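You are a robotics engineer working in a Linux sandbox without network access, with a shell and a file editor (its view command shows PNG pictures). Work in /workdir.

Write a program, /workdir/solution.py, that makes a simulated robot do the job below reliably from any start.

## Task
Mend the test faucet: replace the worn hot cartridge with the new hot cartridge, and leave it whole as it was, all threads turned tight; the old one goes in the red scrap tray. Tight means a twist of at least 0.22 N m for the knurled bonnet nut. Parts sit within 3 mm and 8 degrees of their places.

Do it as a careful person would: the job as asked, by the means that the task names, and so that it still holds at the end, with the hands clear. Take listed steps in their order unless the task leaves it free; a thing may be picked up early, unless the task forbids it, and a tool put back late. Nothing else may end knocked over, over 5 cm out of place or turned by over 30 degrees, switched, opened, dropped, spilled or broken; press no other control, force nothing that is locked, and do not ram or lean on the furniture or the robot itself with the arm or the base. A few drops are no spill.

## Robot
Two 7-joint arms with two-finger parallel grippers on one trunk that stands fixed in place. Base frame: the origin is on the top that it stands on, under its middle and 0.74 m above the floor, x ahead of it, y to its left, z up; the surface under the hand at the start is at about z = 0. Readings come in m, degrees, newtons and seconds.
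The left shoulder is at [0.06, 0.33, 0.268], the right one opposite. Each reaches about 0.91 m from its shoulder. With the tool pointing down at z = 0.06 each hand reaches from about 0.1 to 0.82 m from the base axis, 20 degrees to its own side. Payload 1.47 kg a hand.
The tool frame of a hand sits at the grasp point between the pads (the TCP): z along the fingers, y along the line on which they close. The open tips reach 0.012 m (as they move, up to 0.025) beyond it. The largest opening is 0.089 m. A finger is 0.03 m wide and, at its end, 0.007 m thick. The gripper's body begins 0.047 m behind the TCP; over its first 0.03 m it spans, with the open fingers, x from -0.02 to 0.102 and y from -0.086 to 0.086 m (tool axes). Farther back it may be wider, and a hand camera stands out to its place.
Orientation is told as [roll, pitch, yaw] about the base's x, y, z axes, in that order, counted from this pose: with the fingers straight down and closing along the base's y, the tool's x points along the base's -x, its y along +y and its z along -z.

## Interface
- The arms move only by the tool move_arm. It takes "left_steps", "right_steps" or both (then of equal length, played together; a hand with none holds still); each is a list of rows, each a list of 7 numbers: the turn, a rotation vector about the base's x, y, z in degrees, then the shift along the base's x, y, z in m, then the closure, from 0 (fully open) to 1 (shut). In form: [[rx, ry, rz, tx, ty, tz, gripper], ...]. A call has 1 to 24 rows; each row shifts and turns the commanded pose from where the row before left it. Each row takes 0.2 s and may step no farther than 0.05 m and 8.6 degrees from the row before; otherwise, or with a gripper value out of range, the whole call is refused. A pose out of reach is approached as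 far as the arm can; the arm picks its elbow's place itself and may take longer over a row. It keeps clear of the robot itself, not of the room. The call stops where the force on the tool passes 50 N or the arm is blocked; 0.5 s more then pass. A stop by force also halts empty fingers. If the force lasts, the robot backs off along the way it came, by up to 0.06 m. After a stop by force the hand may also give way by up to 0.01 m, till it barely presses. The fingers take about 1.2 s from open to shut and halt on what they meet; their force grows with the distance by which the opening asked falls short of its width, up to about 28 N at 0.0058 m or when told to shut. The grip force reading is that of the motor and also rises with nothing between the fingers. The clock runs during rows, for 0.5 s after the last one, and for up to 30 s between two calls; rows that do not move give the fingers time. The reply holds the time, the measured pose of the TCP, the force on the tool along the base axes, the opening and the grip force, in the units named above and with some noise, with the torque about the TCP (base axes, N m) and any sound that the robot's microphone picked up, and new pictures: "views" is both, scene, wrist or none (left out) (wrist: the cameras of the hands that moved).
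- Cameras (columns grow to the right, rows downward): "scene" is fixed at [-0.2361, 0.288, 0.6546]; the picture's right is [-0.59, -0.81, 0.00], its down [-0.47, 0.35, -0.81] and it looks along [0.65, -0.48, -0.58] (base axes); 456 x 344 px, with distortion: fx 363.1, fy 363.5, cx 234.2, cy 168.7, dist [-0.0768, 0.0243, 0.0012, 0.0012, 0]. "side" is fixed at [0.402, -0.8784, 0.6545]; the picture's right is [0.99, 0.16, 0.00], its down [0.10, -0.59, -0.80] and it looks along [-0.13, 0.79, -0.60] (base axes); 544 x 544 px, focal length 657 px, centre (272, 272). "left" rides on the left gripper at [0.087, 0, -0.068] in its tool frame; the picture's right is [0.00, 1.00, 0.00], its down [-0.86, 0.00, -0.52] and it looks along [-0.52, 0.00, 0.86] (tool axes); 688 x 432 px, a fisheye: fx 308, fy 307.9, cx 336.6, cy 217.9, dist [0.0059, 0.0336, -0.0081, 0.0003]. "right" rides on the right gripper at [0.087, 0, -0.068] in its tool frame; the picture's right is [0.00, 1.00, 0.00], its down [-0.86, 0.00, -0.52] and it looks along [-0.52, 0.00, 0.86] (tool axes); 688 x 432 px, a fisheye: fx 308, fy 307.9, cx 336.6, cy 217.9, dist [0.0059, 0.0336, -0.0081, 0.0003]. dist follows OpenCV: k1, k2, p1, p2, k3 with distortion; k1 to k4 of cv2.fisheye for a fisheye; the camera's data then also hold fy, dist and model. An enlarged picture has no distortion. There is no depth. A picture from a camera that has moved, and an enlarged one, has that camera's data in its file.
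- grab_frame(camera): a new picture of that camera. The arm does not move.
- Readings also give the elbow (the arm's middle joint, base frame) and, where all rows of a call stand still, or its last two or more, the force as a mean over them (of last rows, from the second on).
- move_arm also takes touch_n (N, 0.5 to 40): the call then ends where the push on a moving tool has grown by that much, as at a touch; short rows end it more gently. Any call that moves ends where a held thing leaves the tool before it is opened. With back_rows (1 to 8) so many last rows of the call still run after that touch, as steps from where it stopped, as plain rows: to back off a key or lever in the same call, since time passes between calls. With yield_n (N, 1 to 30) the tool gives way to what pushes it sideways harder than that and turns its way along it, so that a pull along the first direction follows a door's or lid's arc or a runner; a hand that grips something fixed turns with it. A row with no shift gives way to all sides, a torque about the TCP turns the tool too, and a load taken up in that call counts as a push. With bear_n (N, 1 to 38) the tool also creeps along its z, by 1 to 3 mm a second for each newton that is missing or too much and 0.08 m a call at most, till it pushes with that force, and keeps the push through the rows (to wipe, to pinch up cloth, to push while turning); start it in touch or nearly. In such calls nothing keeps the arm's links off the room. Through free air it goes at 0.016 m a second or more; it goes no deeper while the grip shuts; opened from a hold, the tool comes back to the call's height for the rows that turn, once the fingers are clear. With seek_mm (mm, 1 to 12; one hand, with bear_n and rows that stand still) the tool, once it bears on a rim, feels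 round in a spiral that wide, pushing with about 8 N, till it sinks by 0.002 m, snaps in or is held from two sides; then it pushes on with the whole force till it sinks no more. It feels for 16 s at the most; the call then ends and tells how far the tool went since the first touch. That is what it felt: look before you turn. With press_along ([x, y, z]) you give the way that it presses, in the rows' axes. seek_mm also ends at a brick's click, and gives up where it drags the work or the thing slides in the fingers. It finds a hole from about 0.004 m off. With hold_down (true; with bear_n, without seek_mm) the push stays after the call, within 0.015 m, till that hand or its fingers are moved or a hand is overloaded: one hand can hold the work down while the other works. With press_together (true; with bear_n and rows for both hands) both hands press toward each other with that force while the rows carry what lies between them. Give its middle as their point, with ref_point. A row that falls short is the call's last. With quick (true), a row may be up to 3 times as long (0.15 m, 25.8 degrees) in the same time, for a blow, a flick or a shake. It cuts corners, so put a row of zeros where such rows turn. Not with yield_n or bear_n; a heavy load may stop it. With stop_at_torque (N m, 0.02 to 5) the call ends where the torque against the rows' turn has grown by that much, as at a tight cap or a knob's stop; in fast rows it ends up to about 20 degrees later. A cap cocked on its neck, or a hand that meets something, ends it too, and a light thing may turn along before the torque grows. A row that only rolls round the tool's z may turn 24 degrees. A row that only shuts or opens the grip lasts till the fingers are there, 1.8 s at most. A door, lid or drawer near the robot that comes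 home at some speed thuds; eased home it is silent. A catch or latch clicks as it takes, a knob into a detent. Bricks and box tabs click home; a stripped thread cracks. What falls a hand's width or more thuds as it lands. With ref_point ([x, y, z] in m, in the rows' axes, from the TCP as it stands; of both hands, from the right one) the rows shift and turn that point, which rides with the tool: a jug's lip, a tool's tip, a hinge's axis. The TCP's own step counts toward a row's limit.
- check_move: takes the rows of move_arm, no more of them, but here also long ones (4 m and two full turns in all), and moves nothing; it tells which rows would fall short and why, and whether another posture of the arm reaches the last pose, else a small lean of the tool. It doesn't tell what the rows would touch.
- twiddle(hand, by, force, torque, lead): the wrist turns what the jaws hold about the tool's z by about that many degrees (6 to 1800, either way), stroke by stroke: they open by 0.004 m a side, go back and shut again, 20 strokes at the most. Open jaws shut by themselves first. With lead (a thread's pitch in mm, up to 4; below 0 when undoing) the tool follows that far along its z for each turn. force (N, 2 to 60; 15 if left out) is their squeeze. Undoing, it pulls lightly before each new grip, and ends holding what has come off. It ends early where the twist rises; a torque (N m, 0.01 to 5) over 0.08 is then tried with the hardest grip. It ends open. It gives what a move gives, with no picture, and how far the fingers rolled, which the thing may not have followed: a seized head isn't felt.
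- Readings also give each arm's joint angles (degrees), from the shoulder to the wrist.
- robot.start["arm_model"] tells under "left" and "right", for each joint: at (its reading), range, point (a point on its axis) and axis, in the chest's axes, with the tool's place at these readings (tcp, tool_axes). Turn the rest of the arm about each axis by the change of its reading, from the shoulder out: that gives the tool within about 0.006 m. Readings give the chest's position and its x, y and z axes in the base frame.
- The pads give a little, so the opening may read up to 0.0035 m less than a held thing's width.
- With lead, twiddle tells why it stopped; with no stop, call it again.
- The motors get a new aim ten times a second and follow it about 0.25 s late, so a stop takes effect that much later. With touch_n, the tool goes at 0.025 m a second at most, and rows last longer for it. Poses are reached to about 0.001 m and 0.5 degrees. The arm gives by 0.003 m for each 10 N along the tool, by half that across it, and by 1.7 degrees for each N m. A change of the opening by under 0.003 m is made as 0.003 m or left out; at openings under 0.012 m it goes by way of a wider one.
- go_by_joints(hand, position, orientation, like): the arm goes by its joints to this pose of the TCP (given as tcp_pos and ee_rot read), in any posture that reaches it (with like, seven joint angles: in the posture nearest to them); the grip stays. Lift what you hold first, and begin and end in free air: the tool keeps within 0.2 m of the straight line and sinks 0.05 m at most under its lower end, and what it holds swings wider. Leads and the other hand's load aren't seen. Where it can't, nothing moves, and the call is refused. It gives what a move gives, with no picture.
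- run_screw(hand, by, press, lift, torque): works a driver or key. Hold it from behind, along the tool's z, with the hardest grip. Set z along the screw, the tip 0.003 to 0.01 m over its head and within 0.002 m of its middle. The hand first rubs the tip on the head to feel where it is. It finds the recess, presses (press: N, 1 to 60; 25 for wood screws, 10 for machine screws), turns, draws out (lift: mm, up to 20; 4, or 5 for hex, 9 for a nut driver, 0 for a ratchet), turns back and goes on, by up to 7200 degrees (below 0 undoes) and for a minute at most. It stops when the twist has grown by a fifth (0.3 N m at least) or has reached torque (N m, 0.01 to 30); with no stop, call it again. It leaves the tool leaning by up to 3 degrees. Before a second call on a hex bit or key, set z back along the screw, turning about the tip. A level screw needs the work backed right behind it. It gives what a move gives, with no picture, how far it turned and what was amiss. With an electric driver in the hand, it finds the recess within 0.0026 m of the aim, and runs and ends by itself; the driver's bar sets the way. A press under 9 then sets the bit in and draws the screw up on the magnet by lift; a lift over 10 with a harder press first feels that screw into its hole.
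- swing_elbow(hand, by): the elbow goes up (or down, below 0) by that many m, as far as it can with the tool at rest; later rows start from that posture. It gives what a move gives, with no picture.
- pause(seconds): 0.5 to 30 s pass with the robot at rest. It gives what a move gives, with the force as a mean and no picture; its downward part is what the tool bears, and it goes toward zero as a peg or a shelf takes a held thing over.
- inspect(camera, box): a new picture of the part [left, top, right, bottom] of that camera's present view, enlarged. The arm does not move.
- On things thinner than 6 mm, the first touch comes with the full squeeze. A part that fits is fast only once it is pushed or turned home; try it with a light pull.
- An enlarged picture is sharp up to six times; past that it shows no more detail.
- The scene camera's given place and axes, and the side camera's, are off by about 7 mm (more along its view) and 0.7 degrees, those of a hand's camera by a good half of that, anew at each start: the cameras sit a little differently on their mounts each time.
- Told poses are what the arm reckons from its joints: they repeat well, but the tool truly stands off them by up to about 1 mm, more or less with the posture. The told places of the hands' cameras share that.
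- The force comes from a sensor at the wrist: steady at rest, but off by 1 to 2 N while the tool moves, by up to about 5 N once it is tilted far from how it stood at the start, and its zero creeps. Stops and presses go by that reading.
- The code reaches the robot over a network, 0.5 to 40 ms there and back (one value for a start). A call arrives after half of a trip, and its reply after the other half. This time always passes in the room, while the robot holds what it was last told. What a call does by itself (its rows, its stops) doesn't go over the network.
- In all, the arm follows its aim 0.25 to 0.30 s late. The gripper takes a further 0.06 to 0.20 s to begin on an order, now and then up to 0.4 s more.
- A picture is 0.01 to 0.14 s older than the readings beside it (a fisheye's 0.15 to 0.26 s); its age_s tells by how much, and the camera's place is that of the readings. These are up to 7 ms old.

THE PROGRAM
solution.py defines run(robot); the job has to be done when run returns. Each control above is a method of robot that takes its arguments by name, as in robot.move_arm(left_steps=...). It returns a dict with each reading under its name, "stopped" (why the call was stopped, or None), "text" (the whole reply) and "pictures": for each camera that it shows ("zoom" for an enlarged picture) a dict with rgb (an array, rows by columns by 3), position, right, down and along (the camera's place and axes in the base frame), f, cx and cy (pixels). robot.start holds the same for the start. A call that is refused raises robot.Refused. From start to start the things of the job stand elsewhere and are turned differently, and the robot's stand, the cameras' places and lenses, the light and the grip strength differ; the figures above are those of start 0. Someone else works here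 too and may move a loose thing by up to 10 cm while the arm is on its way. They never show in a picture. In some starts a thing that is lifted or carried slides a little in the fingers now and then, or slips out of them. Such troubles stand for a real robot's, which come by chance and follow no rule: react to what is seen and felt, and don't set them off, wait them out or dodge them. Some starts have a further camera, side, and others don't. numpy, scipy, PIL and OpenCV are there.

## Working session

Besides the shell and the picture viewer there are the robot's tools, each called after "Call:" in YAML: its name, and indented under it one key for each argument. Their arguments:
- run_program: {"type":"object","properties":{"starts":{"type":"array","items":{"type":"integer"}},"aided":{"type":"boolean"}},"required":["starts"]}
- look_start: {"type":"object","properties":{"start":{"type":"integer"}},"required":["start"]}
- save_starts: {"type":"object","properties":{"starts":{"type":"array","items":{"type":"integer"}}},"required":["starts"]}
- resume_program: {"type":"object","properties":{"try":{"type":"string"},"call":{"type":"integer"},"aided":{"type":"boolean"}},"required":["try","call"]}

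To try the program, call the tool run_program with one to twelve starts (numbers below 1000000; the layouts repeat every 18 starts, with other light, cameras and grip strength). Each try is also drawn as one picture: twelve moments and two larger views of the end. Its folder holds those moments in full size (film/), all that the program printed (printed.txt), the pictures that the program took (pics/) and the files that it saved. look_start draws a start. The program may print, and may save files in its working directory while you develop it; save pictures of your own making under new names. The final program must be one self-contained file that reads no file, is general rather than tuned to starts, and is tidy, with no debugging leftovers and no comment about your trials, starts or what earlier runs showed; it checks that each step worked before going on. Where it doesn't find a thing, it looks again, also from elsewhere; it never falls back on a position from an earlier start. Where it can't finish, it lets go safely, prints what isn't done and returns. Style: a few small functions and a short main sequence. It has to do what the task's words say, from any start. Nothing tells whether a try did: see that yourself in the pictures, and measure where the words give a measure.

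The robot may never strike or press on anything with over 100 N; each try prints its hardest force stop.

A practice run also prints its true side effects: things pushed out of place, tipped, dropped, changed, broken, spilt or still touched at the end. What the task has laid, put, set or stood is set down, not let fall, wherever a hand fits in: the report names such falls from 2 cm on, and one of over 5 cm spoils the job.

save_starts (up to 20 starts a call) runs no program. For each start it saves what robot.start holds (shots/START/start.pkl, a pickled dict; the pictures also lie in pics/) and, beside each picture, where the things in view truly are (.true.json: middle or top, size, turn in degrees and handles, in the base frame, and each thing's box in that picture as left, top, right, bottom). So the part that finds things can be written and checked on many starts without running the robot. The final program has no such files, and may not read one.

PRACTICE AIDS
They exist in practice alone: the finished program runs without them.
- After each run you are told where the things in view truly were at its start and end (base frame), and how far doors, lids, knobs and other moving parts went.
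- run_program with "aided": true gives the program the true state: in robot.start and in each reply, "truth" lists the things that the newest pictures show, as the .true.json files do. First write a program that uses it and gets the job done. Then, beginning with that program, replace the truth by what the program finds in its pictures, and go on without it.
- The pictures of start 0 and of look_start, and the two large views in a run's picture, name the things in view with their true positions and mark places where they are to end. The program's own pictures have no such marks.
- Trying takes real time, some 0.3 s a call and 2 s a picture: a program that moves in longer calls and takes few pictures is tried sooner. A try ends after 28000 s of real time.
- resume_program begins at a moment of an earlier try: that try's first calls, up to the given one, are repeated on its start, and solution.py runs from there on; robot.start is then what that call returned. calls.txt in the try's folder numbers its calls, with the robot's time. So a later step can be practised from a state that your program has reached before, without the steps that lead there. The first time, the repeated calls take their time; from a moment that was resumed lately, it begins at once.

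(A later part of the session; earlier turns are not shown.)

```bash
cd /workdir; cat solution.py
```

```text
"""Mends the test faucet: strips the hot valve, scraps the worn cartridge, and rebuilds the valve round the new one.

A hand pose is (x, y, z, yaw, tilt), the tilt being about the level line on which the jaws close.
The faucet's frame stands under the hot valve, with u toward the cold valve and v toward the leaflet.
"""
import contextlib
import itertools

import cv2
import numpy as np
from scipy.optimize import least_squares
from scipy.spatial import cKDTree
from scipy.spatial.transform import Rotation

UP = np.array([0.0, 0.0, 1.0])
OPEN = 0.089


class Trouble(Exception):
    """A step did not work."""


class NoWay(Trouble):
    """The arm has no clear way to where it should go."""


# ---------------------------------------------------------------- geometry

def wrap(angle, period=360.0):
    return (angle + period / 2) % period - period / 2


def heading(angle):
    angle = np.radians(angle)
    return np.stack([np.cos(angle), np.sin(angle), np.zeros_like(angle)], -1)


def bearing(vector):
    return np.degrees(np.arctan2(vector[..., 1], vector[..., 0]))


def length(vectors):
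    return np.linalg.norm(vectors, axis=-1)


def unit(vectors):
    return vectors / (length(vectors)[..., None] + 1e-12)


def grid(*ranges):
    return np.stack(np.meshgrid(*ranges, indexing="ij"), -1).reshape(-1, len(ranges))


def pose(point, yaw, tilt=0.0):
    return np.array([*point, yaw, tilt], float)


def shifted(p, shift):
    return p + np.r_[shift, 0, 0]


def tool_axes(p):
    return Rotation.from_euler("yz", np.asarray(p)[..., [4, 3]], degrees=True).as_matrix() * [-1, 1, -1]


def backed(p, distance):
    """The pose drawn back along the fingers."""
    return shifted(p, -distance * tool_axes(p)[:, 2])


def through(stops, step=0.025, turn=8.0):
    """Poses in short steps along straight lines through the stops."""
    path = [stops[0]]
    for a, b in zip(stops, stops[1:]):
        count = int(np.ceil(max(length((b - a)[:3]) / step, length((b - a)[3:]) / turn) - 1e-6))
        path += list(np.linspace(a, b, count + 1)[1:])


def rod_distance(points, a, b, radius):
    a, along = np.asarray(a), np.subtract(b, a)
    share = np.clip((points - a) @ along / (along @ along + 1e-12), 0, 1)
    return length(points - a - share[..., None] * along) - radius


def box_distance(points, middle, half):
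    beyond = np.abs(points - middle) - half
    return length(np.maximum(beyond, 0)) + np.minimum(beyond.max(-1), 0)


class Frame:
    """An upright frame on the table."""

    def __init__(self, origin, yaw):
        self.origin, self.yaw = np.array([origin[0], origin[1], 0.0]), yaw
        self.axes = np.array([heading(yaw), heading(yaw + 90), UP])

    def world(self, points):
        return self.origin + np.asarray(points) @ self.axes

    def local(self, points):
        return (points - self.origin) @ self.axes.T


# ---------------------------------------------------------------- the room and the arms

BOARD = ((0.1, 0.003, 0.0), (0.163, 0.053, 0.03))
TRAY = ((0.0, 0.0, 0.0), (0.06, 0.045, 0.022))
SPOUT = [(0.1, 0.012, 0.03), (0.1, 0.012, 0.11), (0.1, -0.005, 0.136), (0.1, -0.07, 0.149), (0.1, -0.096, 0.115)]
FAUCET_RODS = [((0.2, 0, 0), (0.2, 0, 0.095), 0.027), ((0.1, 0.012, 0), (0.1, 0.012, 0.035), 0.023),
               *[(a, b, 0.013) for a, b in zip(SPOUT, SPOUT[1:])]]
ROBOT_RODS = [((0, 0, 0), (0, 0, 0.06), 0.055), ((0.045, 0, 0.1), (-0.07, 0, 0.1), 0.035),
              ((-0.01, 0, 0.1), (-0.2, 0, 0.9), 0.03), *[((0.06, y, 0), (0.06, y, 0.3), 0.055) for y in (0.33, -0.33)]]
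WALL = 0.42
SKIN = 0.004


class Room:
    """What is known to stand on the table. A rod is (end, end, radius); a part's is a skin thicker than the part."""

    def __init__(self):
        self.faucet = self.leaflet = self.tray = None
        self.rods = {}

    def on_board(self, points):
        return box_distance(self.faucet.local(points * [1, 1, 0]), *BOARD) < 0

    def in_tray(self, points):
        return box_distance(self.tray.local(points * [1, 1, 0]), *TRAY) < 0

    def floor(self, points):
        """The height of the surface under each point."""
        return 0.03 * self.on_board(points) + 0.004 * self.in_tray(points)

    def standing(self):
        """The rods of the parts that stand on the table."""
        return [(a, b, radius) for a, b, radius in self.rods.values() if 0 < a[2] < 0.03]

    def perch(self, points):
        """The height at which a falling thing is stopped at each point: by the floor or by a part standing there."""
        tops = [(a[2] + b[2]) * (length((points - a)[..., :2]) < radius - SKIN) for a, b, radius in self.standing()]
        return np.max([self.floor(points), *tops], 0)

    def stacked(self, point):
        """The names of the things that stand in one pile with the point."""
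        return [name for name, (a, b, radius) in self.rods.items()
                if a[2] < 0.2 and length(((a + b) / 2 - point)[:2]) < radius - SKIN]

    def distance(self, points, skip=()):
        """From each point to the nearest thing, the table and the things named in skip left out."""
        found = [rod_distance(points, *rod) for rod in ROBOT_RODS]
        found += [rod_distance(points, *rod) for name, rod in self.rods.items() if name not in skip]
        if self.faucet:
            local = self.faucet.local(points)
            found += [WALL - local[..., 1]] + [rod_distance(local, *rod) for rod in FAUCET_RODS]
            found += [box_distance(local, *BOARD)] * ("board" not in skip)
        if self.leaflet:
            u, v, z = np.moveaxis(self.leaflet.local(points), -1, 0)
            found.append(np.max([np.abs(u) - 0.21, z - 0.265, 0.5 * z - 0.866 * v, v - 0.195], 0))
        if self.tray and "tray" not in skip:
            found.append(box_distance(self.tray.local(points), *TRAY))
        return np.min(found, 0)


def tip_reach(width):
    return np.interp(width, [0, 0.02, 0.043, 0.055, 0.07, OPEN], [0.0247, 0.0253, 0.024, 0.0222, 0.0189, 0.0126])


def hand_balls(width):
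    """The hand and its camera as balls (x, y, z, radius) in the tool frame."""
    y, z = width / 2, tip_reach(width)
    side = [(x, y + 0.004, z - 0.005, 0.005) for x in (-0.01, 0, 0.01)]
    side += [(x, y + 0.007, z - back, 0.009) for x in (-0.007, 0.007) for back in (0.018, 0.033)]
    side += [(0, y + 0.016, z - 0.05, 0.014), (0, y + 0.03, z - 0.072, 0.014),
             (0, 0.028, -0.073, 0.027), (0, 0.015, -0.115, 0.042)]
    middle = [(0, 0, -0.073, 0.027), (0, 0, -0.165, 0.045), (0, 0, -0.22, 0.055), (0.092, 0, -0.078, 0.026),
              (0.06, 0, -0.105, 0.016), (-0.044, 0, -0.095, 0.024), (-0.044, 0, -0.12, 0.024)]
    return np.r_[side, np.multiply(side, [1, -1, 1, 1]), middle]


def over_table(p, width):
    """How high the lowest point of the hand is at this pose."""
    balls = hand_balls(width)
    return np.min(p[2] + balls[:, :3] @ tool_axes(p)[2] - balls[:, 3])


def kept_over(p, height, width):
    """The pose, raised as far as it takes to have all of the hand over this height."""
    return shifted(p, UP * max(0, height - over_table(p, width)))


class Arm:
    """One arm: its readings, its plain moves, and its ways round the things in the room."""

    def __init__(self, robot, side, room):
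        self.robot, self.side, self.room = robot, side, room
        self.model = {name: np.array(value, float) for name, value in robot.start["arm_model"][side].items()}
        self.chest = np.array(robot.start["chest position"])
        self.base = (self.chest + self.model["point"][0]) * [1, 1, 0]
        self.closure, self.load, self.heard = 0.0, np.zeros((0, 4)), []
        self.whim, self.random = 0, np.random.default_rng(0)
        self.read(robot.start)
        self.aim = self.pose

    def read(self, reply):
        names = "joint angles", "width", "wrist_force", "ft_torque", "tcp_pos", "ee_rot"
        values = [np.array(reply[f"{self.side}_{name}"]) for name in names]
        self.joints, self.width, self.force, self.torque, point, angles = values
        self.axes = Rotation.from_euler("xyz", angles, degrees=True).as_matrix() * [-1, 1, -1]
        yaw = bearing(self.axes[:, 1]) - 90
        self.pose = pose(point, yaw, np.degrees(np.arctan2(-self.axes[:, 2] @ heading(yaw), -self.axes[2, 2])))
        self.text, self.settled = reply["text"], False
        self.heard += [line for line in self.text.split("\n") if line.startswith("heard")]

    def rows(self, path):
        poses = np.r_[[self.aim], path]
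        axes = tool_axes(poses)
        if self.settled:
            axes[0] = self.axes
        turns = Rotation.from_matrix(axes[1:] @ axes[:-1].transpose(0, 2, 1)).as_rotvec(degrees=True)
        rows = np.c_[turns, np.diff(poses[:, :3], axis=0), np.full(len(path), self.closure)]
        return {self.side + "_steps": rows.tolist()}

    def play(self, path, **options):
        """Runs along the poses. True if a touch that the options ask for ended it; any other stop is trouble."""
        for first in range(0, len(path), 24):
            part = path[first:first + 24]
            reply = self.robot.move_arm(**self.rows(part), **options)
            self.read(reply)
            why = reply["stopped"] or ("out of reach" if "out of reach" in self.text else None)
            self.aim = self.pose if why or "bear_n" in options else part[-1]
            if why and ("was asked" in why or "torque" in why or "seek_mm" in options) and "left the tool" not in why:
                return True
            if why:
                raise Trouble(why)
        return False

    def move(self, goal, step=0.02, turn=8.0, **options):
        goal = pose(goal[:3], self.aim[3] + wrap(goal[3] - self.aim[3]), goal[4])
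        return self.play(through([self.aim, goal], step, turn)[1:], **options)

    def rise(self, height, step=0.02, **options):
        return self.move(shifted(self.aim, UP * height), step, **options)

    def stay(self, rows=2, **options):
        return self.play(np.array([self.aim] * rows), **options)

    def settle(self):
        """Comes to rest in free air and goes on from the measured pose, so that small errors do not add up."""
        self.stay()
        self.aim, self.settled = self.pose, True

    def jaws(self, width):
        self.closure = 1 - min(width, OPEN) / OPEN
        self.stay()

    def chain(self, joints):
        """The tool's place and axes, and each joint's point and axis, at these joint angles."""
        model = self.model
        turns = Rotation.from_rotvec(model["axis"] * (joints - model["at"])[:, None], degrees=True).as_matrix()
        axes, shift, points, lines = np.eye(3), self.chest, [], []
        for point, line, turn in zip(model["point"], model["axis"], turns):
            points.append(axes @ point + shift)
            lines.append(axes @ line)
            axes = axes @ turn
            shift = points[-1] - axes @ point
        return axes @ model["tcp"] + shift, axes @ model["tool_axes"].T, np.array(points), np.array(lines)

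    def follows(self, path):
        """Whether the arm can run the path with its joints off their limits, its elbow up and its forearm clear."""
        joints, links = self.joints, []
        low, high = self.model["range"].T + [[8, 8, 95, 3, 85, 107, 12], [-8, -8, -95, -3, -85, -8, -12]]
        low, high = np.minimum(low, joints - 1), np.maximum(high, joints + 1)
        for p, wanted in zip(path, tool_axes(path)):
            for _ in range(7):
                tcp, axes, points, lines = self.chain(joints)
                miss = np.r_[p[:3] - tcp, 0.3 * Rotation.from_matrix(wanted @ axes.T).as_rotvec()]
                if length(miss) < 0.002:
                    break
                slope = np.c_[np.cross(lines, tcp - points), 0.3 * lines].T
                joints = joints + np.degrees(slope.T @ np.linalg.solve(slope @ slope.T + 1e-4 * np.eye(6), miss))
            if length(miss) >= 0.002 or (joints < low).any() or (joints > high).any():
                return False
            links.append(np.linspace(points[5], points[3], 4))
        links = np.array(links)
        spare = np.minimum(self.room.distance(links) - 0.06, links[..., 2] - [0.12, 0.18, 0.24, 0.36]).min(1)
        return spare.min() >= min(0, spare[0] - 0.005)

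    def strain(self, p):
        """How awkward a pose is for the arm: the wrist too near, too far, back by the mast or wound up."""
        wrist = backed(p, 0.27)[:3]
        reach, twist = length((wrist - self.base)[:2]), abs(wrap(p[3] - bearing(wrist - self.base) - 180))
        return 1000 * max(0, 0.28 - reach, reach - 0.62, 0.12 - wrist[0]) + max(0, twist + abs(p[4]) - 115)

    def allowed(self, path):
        """Whether the robot finds the path within reach and clear of its own body."""
        keep = np.unique(np.linspace(0, len(path) - 1, 24).round().astype(int))
        text = self.robot.check_move(**self.rows(path[keep]))["text"]
        return "short" not in text

    def clearance(self, path, skip=(), width=None):
        """For each pose, the gap between the hand with its load and the things in the room."""
        balls = np.r_[hand_balls(width or self.width), self.load]
        points = path[:, None, :3] + balls[:, :3] @ tool_axes(path).transpose(0, 2, 1)
        return (self.room.distance(points, skip) - balls[:, 3]).min(1)

    def crossings(self, goal):
        """Clear ways to a pose, the lowest first: up, across (straight or round the arm's base) and down."""
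        start, top = self.aim, max(self.aim[2], goal[2])
        turn = wrap(goal[3] - start[3])
        spokes = np.array([start[:3], goal[:3]]) - self.base
        first, last = bearing(spokes)
        bow = self.base + heading(first + wrap(last - first) / 2) * max(*length(spokes[:, :2]), 0.3)
        heights = [top] + [h for h in (0.12, 0.16, 0.2, 0.24, 0.3, 0.36) if h > top + 0.01]
        for height, spin, bowed in itertools.product(heights, (turn, turn - np.copysign(360, turn)), (0, 1)):
            a, b = pose([*start[:2], height], *start[3:]), pose([*goal[:2], height], start[3] + spin, goal[4])
            path = through([start, a, *[pose([*bow[:2], height], *(a + b)[3:] / 2)] * bowed, b, pose(goal[:3], *b[3:])])
            gaps = self.clearance(path)
            needed = [gaps[end] - 0.002 + 0.15 * length(path[:, :3] - path[end, :3]) for end in (0, -1)]
            clear = (gaps >= np.minimum(0.02, np.minimum(*needed))).all()
            if clear and min(over_table(p, self.width) for p in path) > 0.005:
                yield path

    def rank(self, options, skip=(), width=None):
        """Options are (cost, poses). The poses of those that keep the hand clear, best first, give or take the whim."""
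        ranked = []
        for cost, stops in options:
            gap = self.clearance(through(stops), skip, width).min()
            if gap > 0.001:
                cost += np.interp(gap, [0, 0.005, 0.015], [120, 40, 0]) + max(map(self.strain, stops))
                cost += 0.1 * abs(wrap(stops[0][3] - self.aim[3])) + self.whim * self.random.random()
< truncated lines 332-1025 >
...each_for(self, part, slant):
        """Brings the open fingers round the part, after a last look at it."""
        arm, middle, mark, part.rough = self.arm, part.middle, part.mark, slant is not None
        part.width = part.girth
        if part.rough:
            part.width = 2 * part.shape.rise(part.axis, heading(bearing(part.axis) + slant + 90))
        arm.jaws(part.width + (0.01 if part.rough else PLAY))
        stops = arm.travel(list(self.grips(part, slant or 0)), self.under(part))
        if not self.scout.sight(part) and not part.balks:
            part.balk(stops[0][3])
            raise Trouble("it is not where it was")
        part.lost = False
        turned = wrap(bearing(part.mark) - bearing(mark)) * (part is self.knob and part.axis[2] > 0.97)
        if length((part.middle - middle)[:2]) > 0.004 or abs(turned) > 8:
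            raise Trouble("it has been moved")
        above, near, grip = stops[:3] + pose(part.middle - middle, turned)
        arm.move(above)
        if arm.move(near, touch_n=6) or arm.move(grip, 0.004, touch_n=6) and arm.pose[2] - grip[2] > 0.004:
            part.balk(grip[3])
            raise Trouble("the fingers met something on their way down")

    def pushes(self, part):
        """The ways to push the part with the shut fingertips, as options for travel; best toward open ground."""
        rise = part.shape.rise(part.axis)
        for way in range(0, 360, 15):
            track = part.middle + np.outer([0, PUSH / 3, PUSH], heading(way))
            gaps = np.minimum(*(self.room.distance(track + UP * height, self.under(part)) for height in (0, 0.09)))
            cost = 20000 * max(0, gaps[0] - gaps[1]) + 4000 * max(0, 0.08 - gaps[2])
            cost += 1000 * max(0, 0.25 - length(track[2] - self.arm.base))
            for (turn, tilt), low in itertools.product(PUSHING_HANDS, (0.004 - rise, rise - 0.01)):
                behind = part.shape.rise(part.axis, heading(way)) + (0.011 if turn % 180 else 0.016)
                tip = pose(part.middle + UP * low - (behind + 0.003) * heading(way), way + turn, tilt)
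                start = kept_over(backed(tip, tip_reach(0)), tip[2], 0)
                yield cost + abs(tilt) + 500 * low, [drawn_off(start), start, shifted(start, track[2] - track[0])]

    def push_clear(self, part):
        """Pushes a part that the fingers cannot get round to where there is more room."""
        arm = self.arm
        part.lost, part.balks = True, []
        arm.jaws(0)
        _, start, end = arm.travel(list(self.pushes(part)), self.under(part))
        if not arm.move(start, 0.01, touch_n=6):
            arm.move(end, 0.01, touch_n=8)
            part.middle = part.middle + (arm.aim - start)[:3]
            arm.move(arm.aim + 0.15 * (start - end))
        arm.move(drawn_off(arm.aim))

    def pick(self, part, slant=None):
        self.reach_for(part, slant)
        arm, grip, on_valve = self.arm, self.arm.aim, self.scout.on_valve(part)
        self.grip(part)
        self.in_hand = np.array([part.middle - arm.pose[:3], part.axis, part.mark]) @ arm.axes
        self.in_hand[0, 1] *= on_valve
        if on_valve and part is self.nut:
            self.unscrew(part, grip)
        self.held, self.tilt, part.fitted, part.balks = part, grip[4], False, []
        self.room.rods.pop(part.name, None)
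        self.scout.shun(part.middle)
        arm.load = np.array([[*self.in_hand[0], max(part.shape.radius, part.shape.height / 2)]])
        arm.rise(0.01, 0.0025)
        arm.move(shifted(arm.aim, UP * (STEM_TOP + 0.02 - part.seat)) if on_valve else drawn_off(grip), 0.01)

    def grip(self, part):
        self.arm.jaws(0)
        if part.rough and self.arm.width > 0.005:
            part.width = self.arm.width
        if abs(self.arm.width - part.width) > 0.004:
            part.balk(self.arm.aim[3])
            raise Trouble("the fingers did not close on it")

    def unscrew(self, nut, grip):
        """Undoes the nut stroke by stroke, until it follows a light pull."""
        arm = self.arm
        for _ in range(16):
            arm.move(grip + STROKE, turn=20)
            grip, nut.middle = shifted(grip, STROKE[:3]), nut.middle + STROKE[:3]
            if nut.middle[2] - self.scout.seat(nut)[2] > 0.003 and self.follows_pull():
                return
            arm.jaws(nut.width + 0.01)
            arm.move(grip, turn=20)
            self.grip(nut)
        raise Trouble("it does not come off its thread")

    def follows_pull(self):
        """Whether the gripped part comes up with a light pull; if it does not, the hand goes back."""
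        arm, start, low = self.arm, self.arm.aim, self.arm.pose[2]
        arm.rise(0.003, 0.0015)
        arm.stay(3)
        if arm.pose[2] - low > 0.0015 and not arm.rise(0.008, 0.002, touch_n=10):
            return True
        arm.move(start, 0.004)
        return False

    # ------------------------------------------------------------ setting down

    def carrying(self, middle, yaw, tilt):
        """The hand's pose that has the held part's middle at this point."""
        hand = pose(middle, yaw, tilt)
        return shifted(hand, -tool_axes(hand) @ self.in_hand[0])

    def let_go(self, part):
        if self.held:
            part.middle, part.axis, part.mark = self.in_hand @ self.arm.axes.T + [self.arm.pose[:3], 0 * UP, 0 * UP]
        self.held, self.arm.load = None, np.zeros((0, 4))
        self.arm.jaws(part.width + PLAY)

    def set_down(self, part, spots, tilts, skip=()):
        """Stands or lays the held part on the best of the spots; spots and tilts come with their costs."""
        arm, options = self.arm, []
        for (far, spot), (odd, tilt), yaw in itertools.product(spots, tilts, range(0, 360, 30)):
            axis = tool_axes(pose(spot, yaw, tilt)) @ self.in_hand[1]
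            down = kept_over(self.carrying(spot + UP * part.shape.rise(axis), yaw, tilt), spot[2] + 0.002, arm.width)
            again = pose(spot + 0.035 * UP, bearing(axis) + 180, -30)
            regripped = abs(axis[2]) < 0.7 and not skip
            awkward = arm.strain(again) + 300 * (arm.clearance(again[None])[0] < 0.015) if regripped else 0
            options.append((far + odd + awkward, [shifted(drawn_off(down), 0.04 * UP), drawn_off(down), down]))
        _, above, down = arm.travel(options, skip, part.width + PLAY)
        arm.move(above)
        if arm.move(shifted(down, 0.009 * UP), touch_n=4) or not arm.rise(-0.02, 0.002, touch_n=3):
            raise Trouble("it did not come down where it should")
        self.let_go(part)
        part.lost = True
        arm.move(drawn_off(arm.aim))
        if part.axis[2] > 0.997:
            part.axis, part.middle[2] = UP, self.room.floor(part.middle) + part.shape.rise(UP)
            self.scout.sight(part)

    def park(self, part):
        """Sets the part down on the bare table: upright, or on its side if it has to be turned over in two goes."""
        arm, room, spots = self.arm, self.room, self.scout.bare
        own, other = length(spots - arm.base), length(spots - arm.base * [1, -1, 1])
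        gaps = room.distance(spots + 0.02 * UP)
        cramps = [0.27 - own, own - 0.62, 0.24 - other, 6 * (0.21 - other), 0.16 - spots[:, 0], 3 * (0.07 - gaps)]
        costs = 300 * length(spots - room.faucet.origin) + 1000 * np.maximum(0, cramps).sum(0)
        fit = (gaps > 0.05) & (own > 0.2) & (spots[:, 0] > 0.05)
        upright = righting_tilt(self.in_hand[1])
        wanted = upright if abs(upright - np.clip(upright, *TILTS)) < 22 else upright - np.copysign(90, upright)
        best = self.tilt if part.rough else np.clip(wanted, *TILTS)
        tilts = [(0, best)] + [(60, 0.9 * best), (400, wrap(upright, 90))] * int(abs(best) > 31)
        self.set_down(part, [(costs[i], spots[i]) for i in peaks(spots, fit * (1000 - costs), 0.04, 25)], tilts)

    def parked(self, part):
        return part.axis[2] > 0.97 and self.room.distance(part.middle, [part.name]) > 0.04

    def scrap(self, part):
        """Sets the part down in the tray; off its middle or aslant only if something is in the hand's way."""
        spots, rest = grid([0, -0.025, 0.025], [0, -0.012, 0.012], [0.004]), wrap(righting_tilt(self.in_hand[1]), 90)
        tilts = [(6 * abs(lean), rest + lean) for lean in (0, -12, 12, -25, 25, -40, 40)]
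        self.scout.check_tray()
        self.set_down(part, zip(3000 * length(spots), self.room.tray.world(spots)), tilts, ["tray"])
        self.scout.check_tray()

    def scrapped(self, part):
        return self.room.in_tray(part.middle) and part.middle[2] < 0.04

    # ------------------------------------------------------------ fitting

    def gauge(self, part):
        """Measures where the part sits in the fingers, in case it has slid."""
        arm = self.arm
        view = self.scout.eye.close(arm.pose[:3] + arm.axes @ self.in_hand[0])
        view.window = lambda points: np.abs((points - arm.pose[:3]) @ arm.axes[:, 1]) < 0.45 * part.width
        slides = grid(np.arange(-0.008, 0.0081, 0.001), [0], np.arange(-0.01, 0.0101, 0.001))
        places = arm.pose[:3] + (self.in_hand[0] + slides) @ arm.axes.T
        middle, _, score = part.shape.search([view], places, arm.axes @ self.in_hand[1], 0.001, np.eye(3))
        if score > 0.2:
            self.in_hand[0] = (middle - arm.pose[:3]) @ arm.axes

    def put_on(self, part):
        arm, seat, faucet = self.arm, self.scout.seat(part), self.room.faucet
        tilt = righting_tilt(self.in_hand[1])
        if abs(tilt) > 5:
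            return self.park(part)
        own = faucet.yaw - bearing(tool_axes(pose(seat, 0, tilt)) @ self.in_hand[2])
        lift, options = UP * (STEM_TOP + 0.03 - part.seat), []
        for turn in np.arange(0, 360, part.shape.period):
            home = self.carrying(seat, own + turn, tilt)
            stops = [shifted(home, lift), home] + [home - STROKE] * int(part is self.nut)
            awry = abs(wrap((home + stops[-1])[3] / 2 - faucet.yaw))
            options.append((0.3 * awry + 40 * (turn > 0 and part is not self.nut), stops))
        yaw = arm.travel(options, self.room.stacked(seat) + ["board"])[0][3]
        self.gauge(part)
        try:
            self.slide_on(part, self.carrying(seat, yaw, tilt))
        except Trouble:
            if abs(arm.width - part.width) > 0.004:
                raise
            arm.move(shifted(self.carrying(seat, yaw, tilt), lift), 0.005)
            return self.park(part)
        self.let_go(part)
        if part is self.nut:
            self.tighten(part, yaw)
        arm.rise(0.06)
        if part is self.knob:
            self.press_home(part)
        arm.move(self.approach(part, yaw)[0])
        self.scout.sight(part)
        part.fitted = True

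    def slide_on(self, part, home):
        """Lowers the held part to its seat, feeling for the way in wherever it catches."""
        arm = self.arm
        first = 0.06 if part.shape is CARTRIDGE else STEM_TOP
        short = 0.003 + THREAD * (part is self.nut)
        arm.move(shifted(home, UP * (first + 0.006 - part.seat)), 0.01)
        for _ in range(5):
            arm.rise(home[2] - 0.004 - arm.aim[2], 0.003, touch_n=4)
            gap = arm.pose[2] - home[2]
            if gap < short:
                return
            if part.shape is CARTRIDGE and gap < 0.008:
                arm.play(through([arm.aim + [0, 0, 0, turn, 0] for turn in (0, 12, -12, 0)], turn=2)[1:], bear_n=4)
            else:
                arm.stay(4, bear_n=6, seek_mm=3)
        raise Trouble("it does not slide on")

    def tighten(self, nut, yaw):
        """Runs the nut down stroke by stroke, and once it resists turns it on by degrees until the twist is enough."""
        arm, twists = self.arm, [0]
        for stroke in range(14):
            nut.middle, nut.axis = self.scout.seat(nut) + UP * max(0, THREAD - stroke * STROKE[2]), UP
            grip = self.approach(nut, yaw)[-1]
            arm.move(grip, turn=20)
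            zero = arm.torque[2]
            self.grip(nut)
            while wrap(yaw - arm.aim[3] - STROKE[3] / 2) < STROKE[3] / 2 - 1:
                if twists[-1] < 0.1 and not arm.move(grip - STROKE, turn=10, stop_at_torque=0.15):
                    break
                arm.move(arm.aim - [0, 0, 0, 2, 0])
                twists.append(arm.torque[2] - zero)
                if np.mean(twists[-2:]) > TIGHT:
                    print(f"The {nut.name} is tight, at {twists[-1]:.2f} N m.")
                    return arm.jaws(nut.width + PLAY)
            arm.jaws(nut.width + 0.01)
        raise Trouble("it does not get tight")

    def press_home(self, knob):
        """Presses on the knob with the shut fingertips until it snaps."""
        arm = self.arm
        arm.jaws(0)
        top = self.scout.seat(knob) + UP * (KNOB.height / 2 + tip_reach(0))
        arm.move(pose(top + 0.012 * UP, arm.aim[3]), 0.01)
        arm.rise(-0.016, 0.002, touch_n=4)
        arm.heard.clear()
        for _ in range(14):
            if "snap" in str(arm.heard) or arm.force[2] > 38:
                break
            arm.rise(-0.0015)
        arm.rise(0.03)
        arm.jaws(knob.width + PLAY)
        if "snap" not in str(arm.heard).split("pop")[-1]:
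            raise Trouble("it did not snap home and stay there")

    def seated(self, part):
        """Whether the part is down on its seat and, if it is the knob, has its flutes in line with the faucet."""
        down = self.scout.on_valve(part) and part.middle[2] - self.scout.seat(part)[2] < 0.003
        awry = part is self.knob and abs(wrap(bearing(part.mark) - self.room.faucet.yaw, KNOB.period)) > 6
        return part.fitted and down and not awry

    def withdraw(self):
        """Sets down whatever is still held, and lifts the hand clear."""
        with contextlib.suppress(Trouble, self.arm.robot.Refused):
            if self.held:
                self.park(self.held)
        with contextlib.suppress(Trouble, self.arm.robot.Refused):
            if self.held:
                self.arm.rise(-self.arm.aim[2], 0.005, touch_n=3)
                self.let_go(self.held)
            self.arm.rise(max(0.01, 0.25 - self.arm.aim[2]))


def run(robot):
    try:
        fitter = Fitter(robot)
        fitter.scout.find(fitter.new)
    except (Trouble, robot.Refused) as trouble:
        return print(f"Nothing is done: {trouble}.")
    covers = [fitter.knob, fitter.sleeve, fitter.nut]
    steps = [(f"take off the {part.name}", part, fitter.park, fitter.parked) for part in covers]
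    steps += [("scrap the worn cartridge", fitter.worn, fitter.scrap, fitter.scrapped)]
    steps += [(f"fit the {part.name}", part, fitter.put_on, fitter.seated) for part in [fitter.new, *covers[::-1]]]
    try:
        while steps:
            fitter.bring(*steps[0][1:])
            steps.pop(0)
        print("The faucet is mended.")
    except (Trouble, robot.Refused) as trouble:
        print(f"Stopped, as {trouble}. Not done: {', '.join(step[0] for step in steps)}.")
    fitter.withdraw()
```

View /workdir/runs/039_start517/film.png

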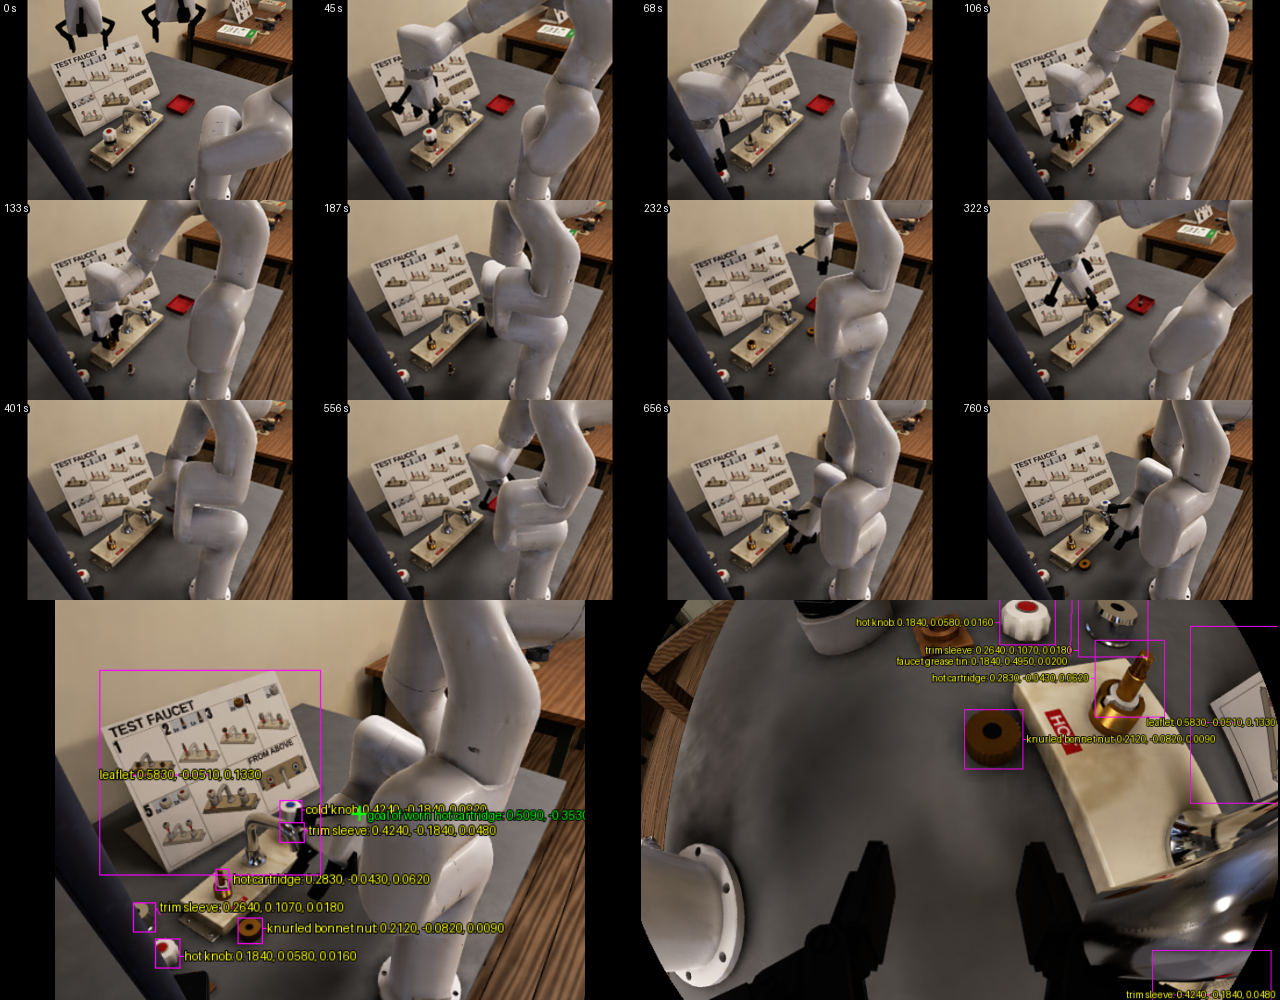

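```bash
cd /workdir; sed -n 330,700p solution.py
```

```text
                cost += np.interp(gap, [0, 0.005, 0.015], [120, 40, 0]) + max(map(self.strain, stops))
                cost += 0.1 * abs(wrap(stops[0][3] - self.aim[3])) + self.whim * self.random.random()
                ranked.append((cost, stops))
        return [stops for _, stops in sorted(ranked, key=lambda option: option[0])[:60]]

    def route(self, options, skip=(), width=None):
        """Goes to the first pose of the best option that can be run to its end; returns its poses, or None."""
        if 25 < abs(self.joints[2]) < 90:
            self.read(self.robot.swing_elbow(hand=self.side, by=0.3))
        for stops in self.rank(options, skip, width):
            for path in itertools.islice(self.crossings(stops[0]), 10):
                stops = np.add(stops, [0, 0, 0, path[-1, 3] - stops[0][3], 0])
                whole = np.r_[path, through(stops)]
                if self.follows(whole) and self.allowed(whole):
                    self.play(path[1:])
                    return stops
        return None

    def travel(self, options, skip=(), width=None):
        """Takes a route; if there is none from here, works up toward the open air over the valve and tries again."""
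        hub = self.room.faucet.origin + 0.3 * UP
        for _ in range(4):
            stops = self.route(options, skip, width)
            if stops is not None:
                return stops
            places = [hub, *(self.aim[:3] + grid([-0.07, 0, 0.07], [-0.07, 0, 0.07], [0, 0.07]))]
            ways = [(3000 * length(place - hub), [pose(place, self.aim[3] + turn)])
                    for place in places for turn in (0, -90, 90, 180)]
            if length(self.aim[:3] - hub) < 0.02 or not self.rank(options, skip, width) or self.route(ways) is None:
                break
        raise NoWay("the arm has no clear way there")


# ---------------------------------------------------------------- pictures

class View:
    """A picture with its camera, set right by the mount's error (a shift and a turn in the camera's axes)."""

    def __init__(self, picture, mount=np.zeros(6)):
        self.picture, self.fields, self.window = picture, {}, lambda points: True
        self.tones = np.log(picture["rgb"].astype(np.float32) + 20)
        self.fisheye, self.focus = picture.get("model") == "fisheye", picture["f"]
        self.remount(mount)

    def remount(self, mount):
        told = np.array([self.picture[name] for name in ("right", "down", "along")])
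        self.axes = Rotation.from_rotvec(mount[3:]).as_matrix() @ told
        self.eye = self.picture["position"] + mount[:3] @ told
        return self

    def project(self, points):
        x, y, depth = np.moveaxis(np.float32(points - self.eye) @ np.float32(self.axes.T), -1, 0)
        off = np.hypot(x, y) + 1e-9
        bent = np.arctan2(off, depth) if self.fisheye else off / np.maximum(depth, 1e-3)
        terms = np.float32([1, *self.picture.get("dist", [])][:5 if self.fisheye else 3])
        scale = self.focus * bent / off * np.polyval(terms[::-1], np.minimum(bent * bent, 2))
        return np.stack([self.picture["cx"] - 0.5 + scale * x, self.picture["cy"] - 0.5 + scale * y], -1)

    def sample(self, image, pixels):
        """The values of an image of the picture's size at these pixels; zero outside it."""
        rows = np.resize(np.float32(pixels), (pixels.size // 2048 + 1, 1024, 2))
        values = cv2.remap(image, rows, None, cv2.INTER_LINEAR).reshape(rows.size // 2, -1)
        return values[:pixels.size // 2].reshape(*pixels.shape[:-1], -1)

    def shows(self, points, margin=5):
        pixels = self.project(points)
        return ((pixels > margin) & (pixels < np.subtract(self.tones.shape[1::-1], margin))).all(-1)

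    def tint(self, points, colour):
        """By how much one of red, green and blue outweighs the others at the points."""
        tones = self.sample(self.tones, self.project(points))
        return 1.5 * tones[..., colour] - 0.5 * tones.sum(-1)

    def edges(self, blur):
        """At each pixel the doubled angle of the edge there, as a vector that is about 1 long on any clear edge."""
        if not self.fields:
            image = cv2.GaussianBlur(self.tones, (0, 0), 0.7 if self.fisheye else 1.2)
            field = np.square(cv2.Sobel(image, -1, 1, 0) + 1j * cv2.Sobel(image, -1, 0, 1)).sum(-1)
            size = np.sqrt(np.abs(field)) + 1e-3
            ridge = cv2.morphologyEx(size, cv2.MORPH_TOPHAT, np.ones((13, 13)))
            field *= (ridge / size) ** 2 / (cv2.dilate(size, np.ones((3, 3))) ** 2 + 8 * np.median(size) ** 2)
            self.fields[0] = np.float32(np.dstack([field.real, field.imag]))
        if blur not in self.fields:
            blurred = cv2.GaussianBlur(self.fields[0], (0, 0), blur) * float(np.hypot(1, blur / 1.3))
            self.fields = {0: self.fields[0], blur: blurred}
        return self.fields[blur]

    def match(self, points, tangents, shown, slack, wary=0):
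        """For each set of points, how well edges through them lie on those of the picture, give or take slack metres.

        Matches that all run one way, as any straight edge offers them, lose the share wary of their worth.
        """
        blur = slack * self.focus / np.median(length(points[:, 0] - self.eye))
        pixels = self.project(points)
        ways = (self.project(points + 0.001 * tangents) - pixels) @ np.complex64([1, 1j])
        field = self.sample(self.edges(2 ** (round(2 * np.log2(blur)) / 2) if blur > 0.6 else 0), pixels)
        sizes, ways = np.abs(ways), ways / (ways.conj() + 1e-9)
        weights = sizes * (shown & self.window(points))
        agree = weights * np.clip(-field[..., 0] * ways.real - field[..., 1] * ways.imag, -1, 1)
        worth = agree.sum(-1) - wary * np.abs((agree * ways).sum(-1))
        return worth / np.maximum(weights.sum(-1), 0.45 * sizes.sum(-1))


CAMERA = np.array([0.087, 0, -0.068])


class Eye:
    """The camera on a hand."""

    def __init__(self, arm):
        self.arm, self.mount = arm, np.zeros(6)
        self.first, self.place, self.axes = View(arm.robot.start["pictures"][arm.side]), arm.pose[:3], arm.axes

    def wide(self):
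        self.arm.settle()
        return View(self.arm.robot.grab_frame(camera=self.arm.side)["pictures"][self.arm.side], self.mount)

    def close(self, point, radius=0.045):
        """An enlarged view of the ball round the point."""
        arm, first = self.arm, self.first.remount(self.mount)
        arm.settle()
        point = self.place + self.axes @ arm.axes.T @ (point - arm.pose[:3])
        half, size = first.focus * radius / length(point - first.eye), np.array(first.tones.shape[1::-1])
        pixel = np.clip(first.project(point), 20, size - 20)
        box = np.r_[np.maximum(pixel - half, 0), np.minimum(pixel + half, size)].round().astype(int).tolist()
        return View(arm.robot.inspect(camera=arm.side, box=box)["pictures"]["zoom"], self.mount)


def climb(score, count, slack, rounds):
    """So many numbers near zero that score best, and their score; score takes sets of them and a shrinking slack."""
    random, middle, scatter = np.random.default_rng(0), np.zeros(count), np.eye(count)
    for now in np.geomspace(*slack, rounds):
        tries = random.multivariate_normal(middle, scatter, 150)
        best = tries[np.argsort(-score(tries, now))[:12]]
        middle, scatter = best.mean(0), 0.25 * scatter + 0.45 * (best - middle).T @ (best - middle) / len(best)
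    return middle, score(middle[None], slack[1])[0]


def square_to(axis):
    """Two unit vectors square to the axis and to each other."""
    return np.linalg.svd([axis])[2][1:]


def peaks(points, scores, apart, count):
    """The indices of the best points that lie apart from each other."""
    scores, found = scores.copy(), []
    while len(found) < count and (scores > 0).any():
        found.append(np.argmax(scores))
        scores[length(points - points[found[-1]]) < apart] = 0
    return found


def faucet_guesses(view):
    """Faucet frames, each with its merit, from pairs of a red and a blue cap at the knobs' height and distance."""
    xs, ys = np.arange(-0.1, 0.9, 0.002), np.arange(-0.7, 0.7, 0.002)
    points, reach = grid(xs, ys, [0.108]), length(grid(*[np.arange(-9, 10) * 0.002] * 2)).reshape(19, 19)
    cap, ring = reach < 0.008, (reach > 0.012) & (reach < 0.018)
    spots = []
    for colour in (0, 2):
        tint = view.tint(points, colour).reshape(len(xs), len(ys))
        merit = cv2.filter2D(tint, -1, cap / cap.sum()) - cv2.dilate(tint, np.uint8(ring))
        merit = merit.ravel() * view.shows(points)
        spots.append([(merit[i], points[i]) for i in peaks(points, merit, 0.02, 6)])
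    return [(min(red, blue), Frame(hot, bearing(cold - hot))) for (red, hot), (blue, cold) in itertools.product(*spots)
            if abs(length(cold - hot) - 0.2) < 0.015]


def change(before, after, points):
    """How much the colour at the points differs between two rounds of views from the same poses."""
    found = []
    for pair in zip(before, after):
        old, new = (view.sample(cv2.GaussianBlur(view.tones, (0, 0), 1.5), view.project(points)) for view in pair)
        shown = pair[0].shows(points) & pair[1].shows(points)
        found.append(length(new - old - np.median((new - old)[shown], 0)) * shown)
    return np.sort(found, 0)[-2]


def find_tray(views, faucet):
    """The frame of the red tray, from the view that shows it most nearly whole and at its size; None if none does.

    Brass and wood are reddish too, but only a true red is short of green as well.
    """
    steps = np.arange(-0.6, 0.6, 0.003)
    points, found = faucet.origin + grid(steps, steps, [0.018]), []
    for view in views:
        tints = np.array([view.tint(points, 0), view.tint(points, 1)])
        tints -= np.median(tints[:, view.shows(points)], 1, keepdims=True)
        red = np.uint8((tints[0] > 0.3) & (tints[1] < -0.13)).reshape(len(steps), -1)
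        red = cv2.morphologyEx(red, cv2.MORPH_OPEN, np.ones((5, 5)))
        for i in peaks(points, cv2.blur(np.float32(red), (25, 25)).ravel() - 0.5, 0.12, 3):
            patch = points[(red.ravel() > 0) & (length(points - points[i]) < 0.1)]
            middle, (a, b), yaw = cv2.minAreaRect(np.float32(patch[:, :2]))
            hidden = max(0, 1 - len(patch) * 0.003 ** 2 / (a * b))
            miss = np.hypot(max(a, b) - 0.127, min(a, b) - 0.095) + 0.04 * hidden
            found.append((miss, Frame(middle, yaw if a > b else yaw + 90)))
    miss, tray = min(found, key=lambda entry: entry[0], default=(1, None))
    return tray if miss < 0.025 else None


def find_leaflet(views, faucet):
    """The frame of the leaflet behind the faucet, from its lower edge and its leaning sides."""
    edge = np.linspace(0.05, 0.95, 14)[:, None]
    side, foot = np.array([0, 0.153, 0.265]), np.array([0.42, 0, 0])
    points = np.r_[edge * side - foot / 2, edge * side + foot / 2, (edge - 0.5) * foot]
    tangents = unit(np.repeat([side, side, foot], len(edge), 0))
    origins, found = faucet.world(grid(np.arange(-0.15, 0.4, 0.006), np.arange(0.06, 0.3, 0.006), [0])), []
    for yaw in faucet.yaw + np.arange(-24, 25, 2):
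        axes = Frame(faucet.origin, yaw).axes
        outlines = origins[:, None] + points @ axes, tangents @ axes, np.ones(len(points), bool)
        scores = sum(view.match(*outlines, 0.003) for view in views)
        found.append((scores.max(), Frame(origins[scores.argmax()], yaw)))
    return max(found, key=lambda entry: entry[0])[1]


def clutter(views, points):
    """How full of edges the pictures are at the points: the least of the views that show each, 1 where none does."""
    seen = []
    for view in views:
        busy = cv2.GaussianBlur(length(view.edges(0)), (0, 0), 6)
        seen.append(np.where(view.shows(points, 15), view.sample(busy, view.project(points))[:, 0], 1))
    return np.min(seen, 0)


# ---------------------------------------------------------------- the parts

WARY = 0.6


class Shape:
    """A round part, in mm. Rims: (radius, height, slopes of the faces that meet there). Walls: (radius, from, to).

    Marks are the lines that show its spin, which repeat after period degrees.
    """

    def __init__(self, height, radius, rims, walls, marks=(), period=15):
        self.height, self.radius, self.rims, self.walls = height / 1000, radius / 1000, rims, walls
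        self.marks, self.period = marks, period

    def rise(self, axis, way=UP):
        """How high the part's middle is over what it rests on, or how far the part reaches another way."""
        return self.height / 2 * abs(axis @ way) + self.radius * length(np.cross(axis, way))

    def outline(self, middles, axes, eye, gap):
        """Points, gap mm apart, on the edges of the part at each place; their tangents; which of them the eye sees."""
        rims = [(*rim, turn) for rim in self.rims
                for turn in np.linspace(0, 2 * np.pi, int(6.3 * rim[0] / gap) + 4)[1:]]
        walls = [(r, z, 0, 0, side) for r, low, high in self.walls
                 for z in np.arange(low + gap / 4, high, gap) for side in (-1, 1)]
        r, z, *slopes, turn = np.array(rims + walls).T
        r, z, wall = r / 1000, z / 1000 - self.height / 2, np.arange(len(r)) >= len(rims)
        above = ((eye - middles) * axes).sum(-1)[:, None]
        aside = eye - middles - above * axes
        far, frames = length(aside)[:, None], np.stack([unit(aside), np.cross(axes, unit(aside)), axes], 1)
        turn = np.where(wall, turn * np.arccos(np.minimum(r / (far + 1e-9), 1)), turn)
        cos, sin, zero = np.cos(turn), np.sin(turn), np.zeros_like(turn)
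        facing = [np.cos(slope) * (far * cos - r) + np.sin(slope) * (above - z) > 0 for slope in np.radians(slopes)]
        points = middles[:, None] + np.stack([r * cos, r * sin, z + zero], -1) @ frames
        tangents = np.where(wall[:, None], UP, np.stack([-sin, cos, zero], -1)) @ frames
        return points, tangents, np.where(wall, far > 0.4 * np.abs(above), facing[0] | facing[1])

    def scores(self, views, middles, axes, slack, wary=0):
        """For each view, how well the part fits at each of these places."""
        lots = np.array_split(np.stack(np.broadcast_arrays(middles, axes)), len(middles) // 500 + 1, 1)
        return np.hstack([[view.match(*self.outline(*lot, view.eye, 2 + 2000 * slack), slack, wary) for view in views]
                          for lot in lots])

    def fit(self, views, middle, axis, shifts, tilts=(), slack=(0.0015, 0.0002), rounds=14, wary=0):
        """Moves the part by any mix of the shifts, and its axis by the tilts, to fit the views: middle, axis, score."""
        moves = np.array([[*shift, 0, 0, 0] for shift in shifts] + [[0, 0, 0, *tilt] for tilt in tilts])

        def placed(mixes):
            return middle + mixes @ moves[:, :3], unit(axis + mixes @ moves[:, 3:])

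        def merit(mixes, now):
            return self.scores(views, *placed(mixes), now, wary).mean(0)

        mix, score = climb(merit, len(moves), slack, rounds)
        return *placed(mix), score

    def search(self, views, middles, axes, pitch, moves, loose=False):
        """The best fit from any of these places, which lie pitch apart. It may move, and if loose also tilt."""
        axes, wary, slack = np.broadcast_to(axes, middles.shape), WARY * loose, pitch / 2
        scores = self.scores(views, middles, axes, slack, wary).mean(0)
        fits = []
        for i in peaks(np.c_[middles, 0.02 * axes], scores + 1, 2.7 * pitch, 10 if loose else 3):
            tilts = 0.1 * square_to(axes[i]) if loose else ()
            fits.append(self.fit(views, middles[i], axes[i], slack * moves, tilts, (slack, 0.0003), 8, wary))
        return max(fits, key=lambda fit: fit[2])

    def spin(self, views, middle, axis, guess):
        """The part's own x axis: of the directions that fit its marks, the one nearest to the guess."""
        guess = unit(np.cross(np.cross(axis, guess), axis) + 1e-6)
        if not self.marks:
            return guess
        turns = np.arange(-self.period / 2, self.period / 2, 0.5)
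        xs = Rotation.from_rotvec(np.outer(turns, axis), degrees=True).apply(guess)
        frames = np.stack([xs, np.cross(axis, xs), np.broadcast_to(axis, xs.shape)], 1)
        starts, ends = (np.concatenate([line[part] for line in self.marks]) for part in (slice(-1), slice(1, None)))
        points = middle + ((starts + ends) / 2000 - UP * self.height / 2) @ frames
        tangents = unit(ends - starts) @ frames
        normals = (unit(starts * [1, 1, 0]) + 0.6 * UP * (starts[:, 2:] > 20)) @ frames
        scores = [view.match(points, tangents, normals @ unit(view.eye - middle) > -0.3, 0.0002) for view in views]
        return xs[np.argmax(sum(scores))]


AROUND = np.arange(0, 361, 2.5)
FLUTES = [heading(AROUND) * (22.9 - 1.2 * heading(8 * AROUND)[:, :1]) + UP * z for z in (5, 21.3)]
LUGS = [np.linspace(a, b, 7) * [side, end, 1] for side in (-1, 1) for end in (-1, 1) for a, b in (
    ((2, 9.5, 22.6), (2, 13.5, 22.6)), ((2, 13.5, 22.6), (2, 13.5, 17)),
    ((2, 13.5, 22.6), (0, 13.5, 22.6)), ((2, 13.5, 17), (0, 13.5, 17)))]
KNOB = Shape(31, 23, [(9, 30.5, 90, 90), (11, 30.3, 90, 90), (20.1, 27.3, 90, 30), (17.8, 0, -90, -90),
                      (6.3, 0, -90, -90)], [(23, 6, 22)], FLUTES, 45)
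SLEEVE = Shape(35, 24, [(7.4, 35, 90, 90), (21.1, 35, 90, 20), (23.1, 29, 20, 0), (23.1, 4.7, 0, 0), (25, 2.7, 45, 0),
                        (25, -0.4, 0, -90), (21.5, -0.4, -90, -90)], [(23.2, 6, 29)])
NUT = Shape(17, 19.5, [(6.8, 17, 90, 90), (18.7, 17, 90, 0), (19.2, -1.5, 0, -90), (16.9, -1.5, -90, -90)],
            [(19.5, 0, 16)])
CARTRIDGE = Shape(56, 10, [(3.4, 56, 90, 90), (6, 41.5, 90, 0), (9.7, 22.6, 90, 0),
                           *[(9.6, z, 0, 0) for z in (14, 9, 6.6, 4)], (8.5, 0, -45, -90)],
                  [(9.7, 2, 22), (6, 24, 41), (4.3, 42, 55)], LUGS, 180)
KNOBS = np.array([[0, 0, 0.0925], [0.2, 0, 0.0925]])


def calibrate(views, faucet):
    """The error of the camera's mount and the faucet's frame, from the two knobs as these views show them."""
    sights = []
    for view, (k, knob) in itertools.product(views, enumerate(faucet.world(KNOBS))):
        if view.shows(knob, 30):
            ray = unit(knob - view.eye)
            across = unit(np.cross(ray, view.axes[1]))
            frame = np.array([across, np.cross(ray, across), ray])
            middle, _, score = KNOB.fit([view], knob, UP, frame * [[0.004], [0.004], [0.006]], slack=(0.003, 0.0002))
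            weights = 1 / np.array([0.0003, 0.0003, 0.01 if view.fisheye else 0.0005])
            if score > 0.3:
                sights.append((view, k, view.axes @ (middle - view.eye), weights[:, None] * frame @ view.axes.T))
    if len(sights) < 4 or len({k for _, k, _, _ in sights}) < 2:
        raise Trouble("the knobs do not show")

    def misses(x):
        knobs = Frame(x[6:8], x[8]).world(KNOBS)
        errors = [weights @ (view.remount(x[:6]).axes @ (knobs[k] - view.eye) - seen)
                  for view, k, seen, weights in sights]
        return np.r_[np.ravel(errors), x[:6] / [0.003, 0.003, 0.007, 0.004, 0.004, 0.004]]

    x = least_squares(misses, [0, 0, 0, 0, 0, 0, *faucet.origin[:2], faucet.yaw], loss="soft_l1").x
    for view in views:
        view.remount(x[:6])
    return x[:6], Frame(x[6:8], x[8])


# ---------------------------------------------------------------- finding things

RESTS = np.concatenate([[UP, -UP], heading(np.arange(0, 360, 10)),
                        *[unit(heading(np.arange(0, 360, 20)) + way) for way in (UP, -UP)]])
STEM_TOP = 0.09
SURE, FAIR, POOR = 0.3, 0.22, 0.18


class Part:
    """A part of the valve, and where it was last known to be: its middle, its axis and its own x axis (mark).

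    Seat is its underside's height on the valve. The pads take it across its girth, pinch over its underside, the tips
    keeping low over that; or in a rough grip of another width, to get it out of a corner.
    Balks are the yaws of grips that failed.
    """

    def __init__(self, name, shape, seat, girth, pinch, low):
        self.name, self.shape, self.seat, self.girth, self.pinch, self.low = name, shape, seat, girth, pinch, low
        self.middle, self.axis, self.mark, self.width, self.balks = None, UP, heading(0), girth, []
        self.lost = self.fitted = self.rough = False

    def rod(self):
```

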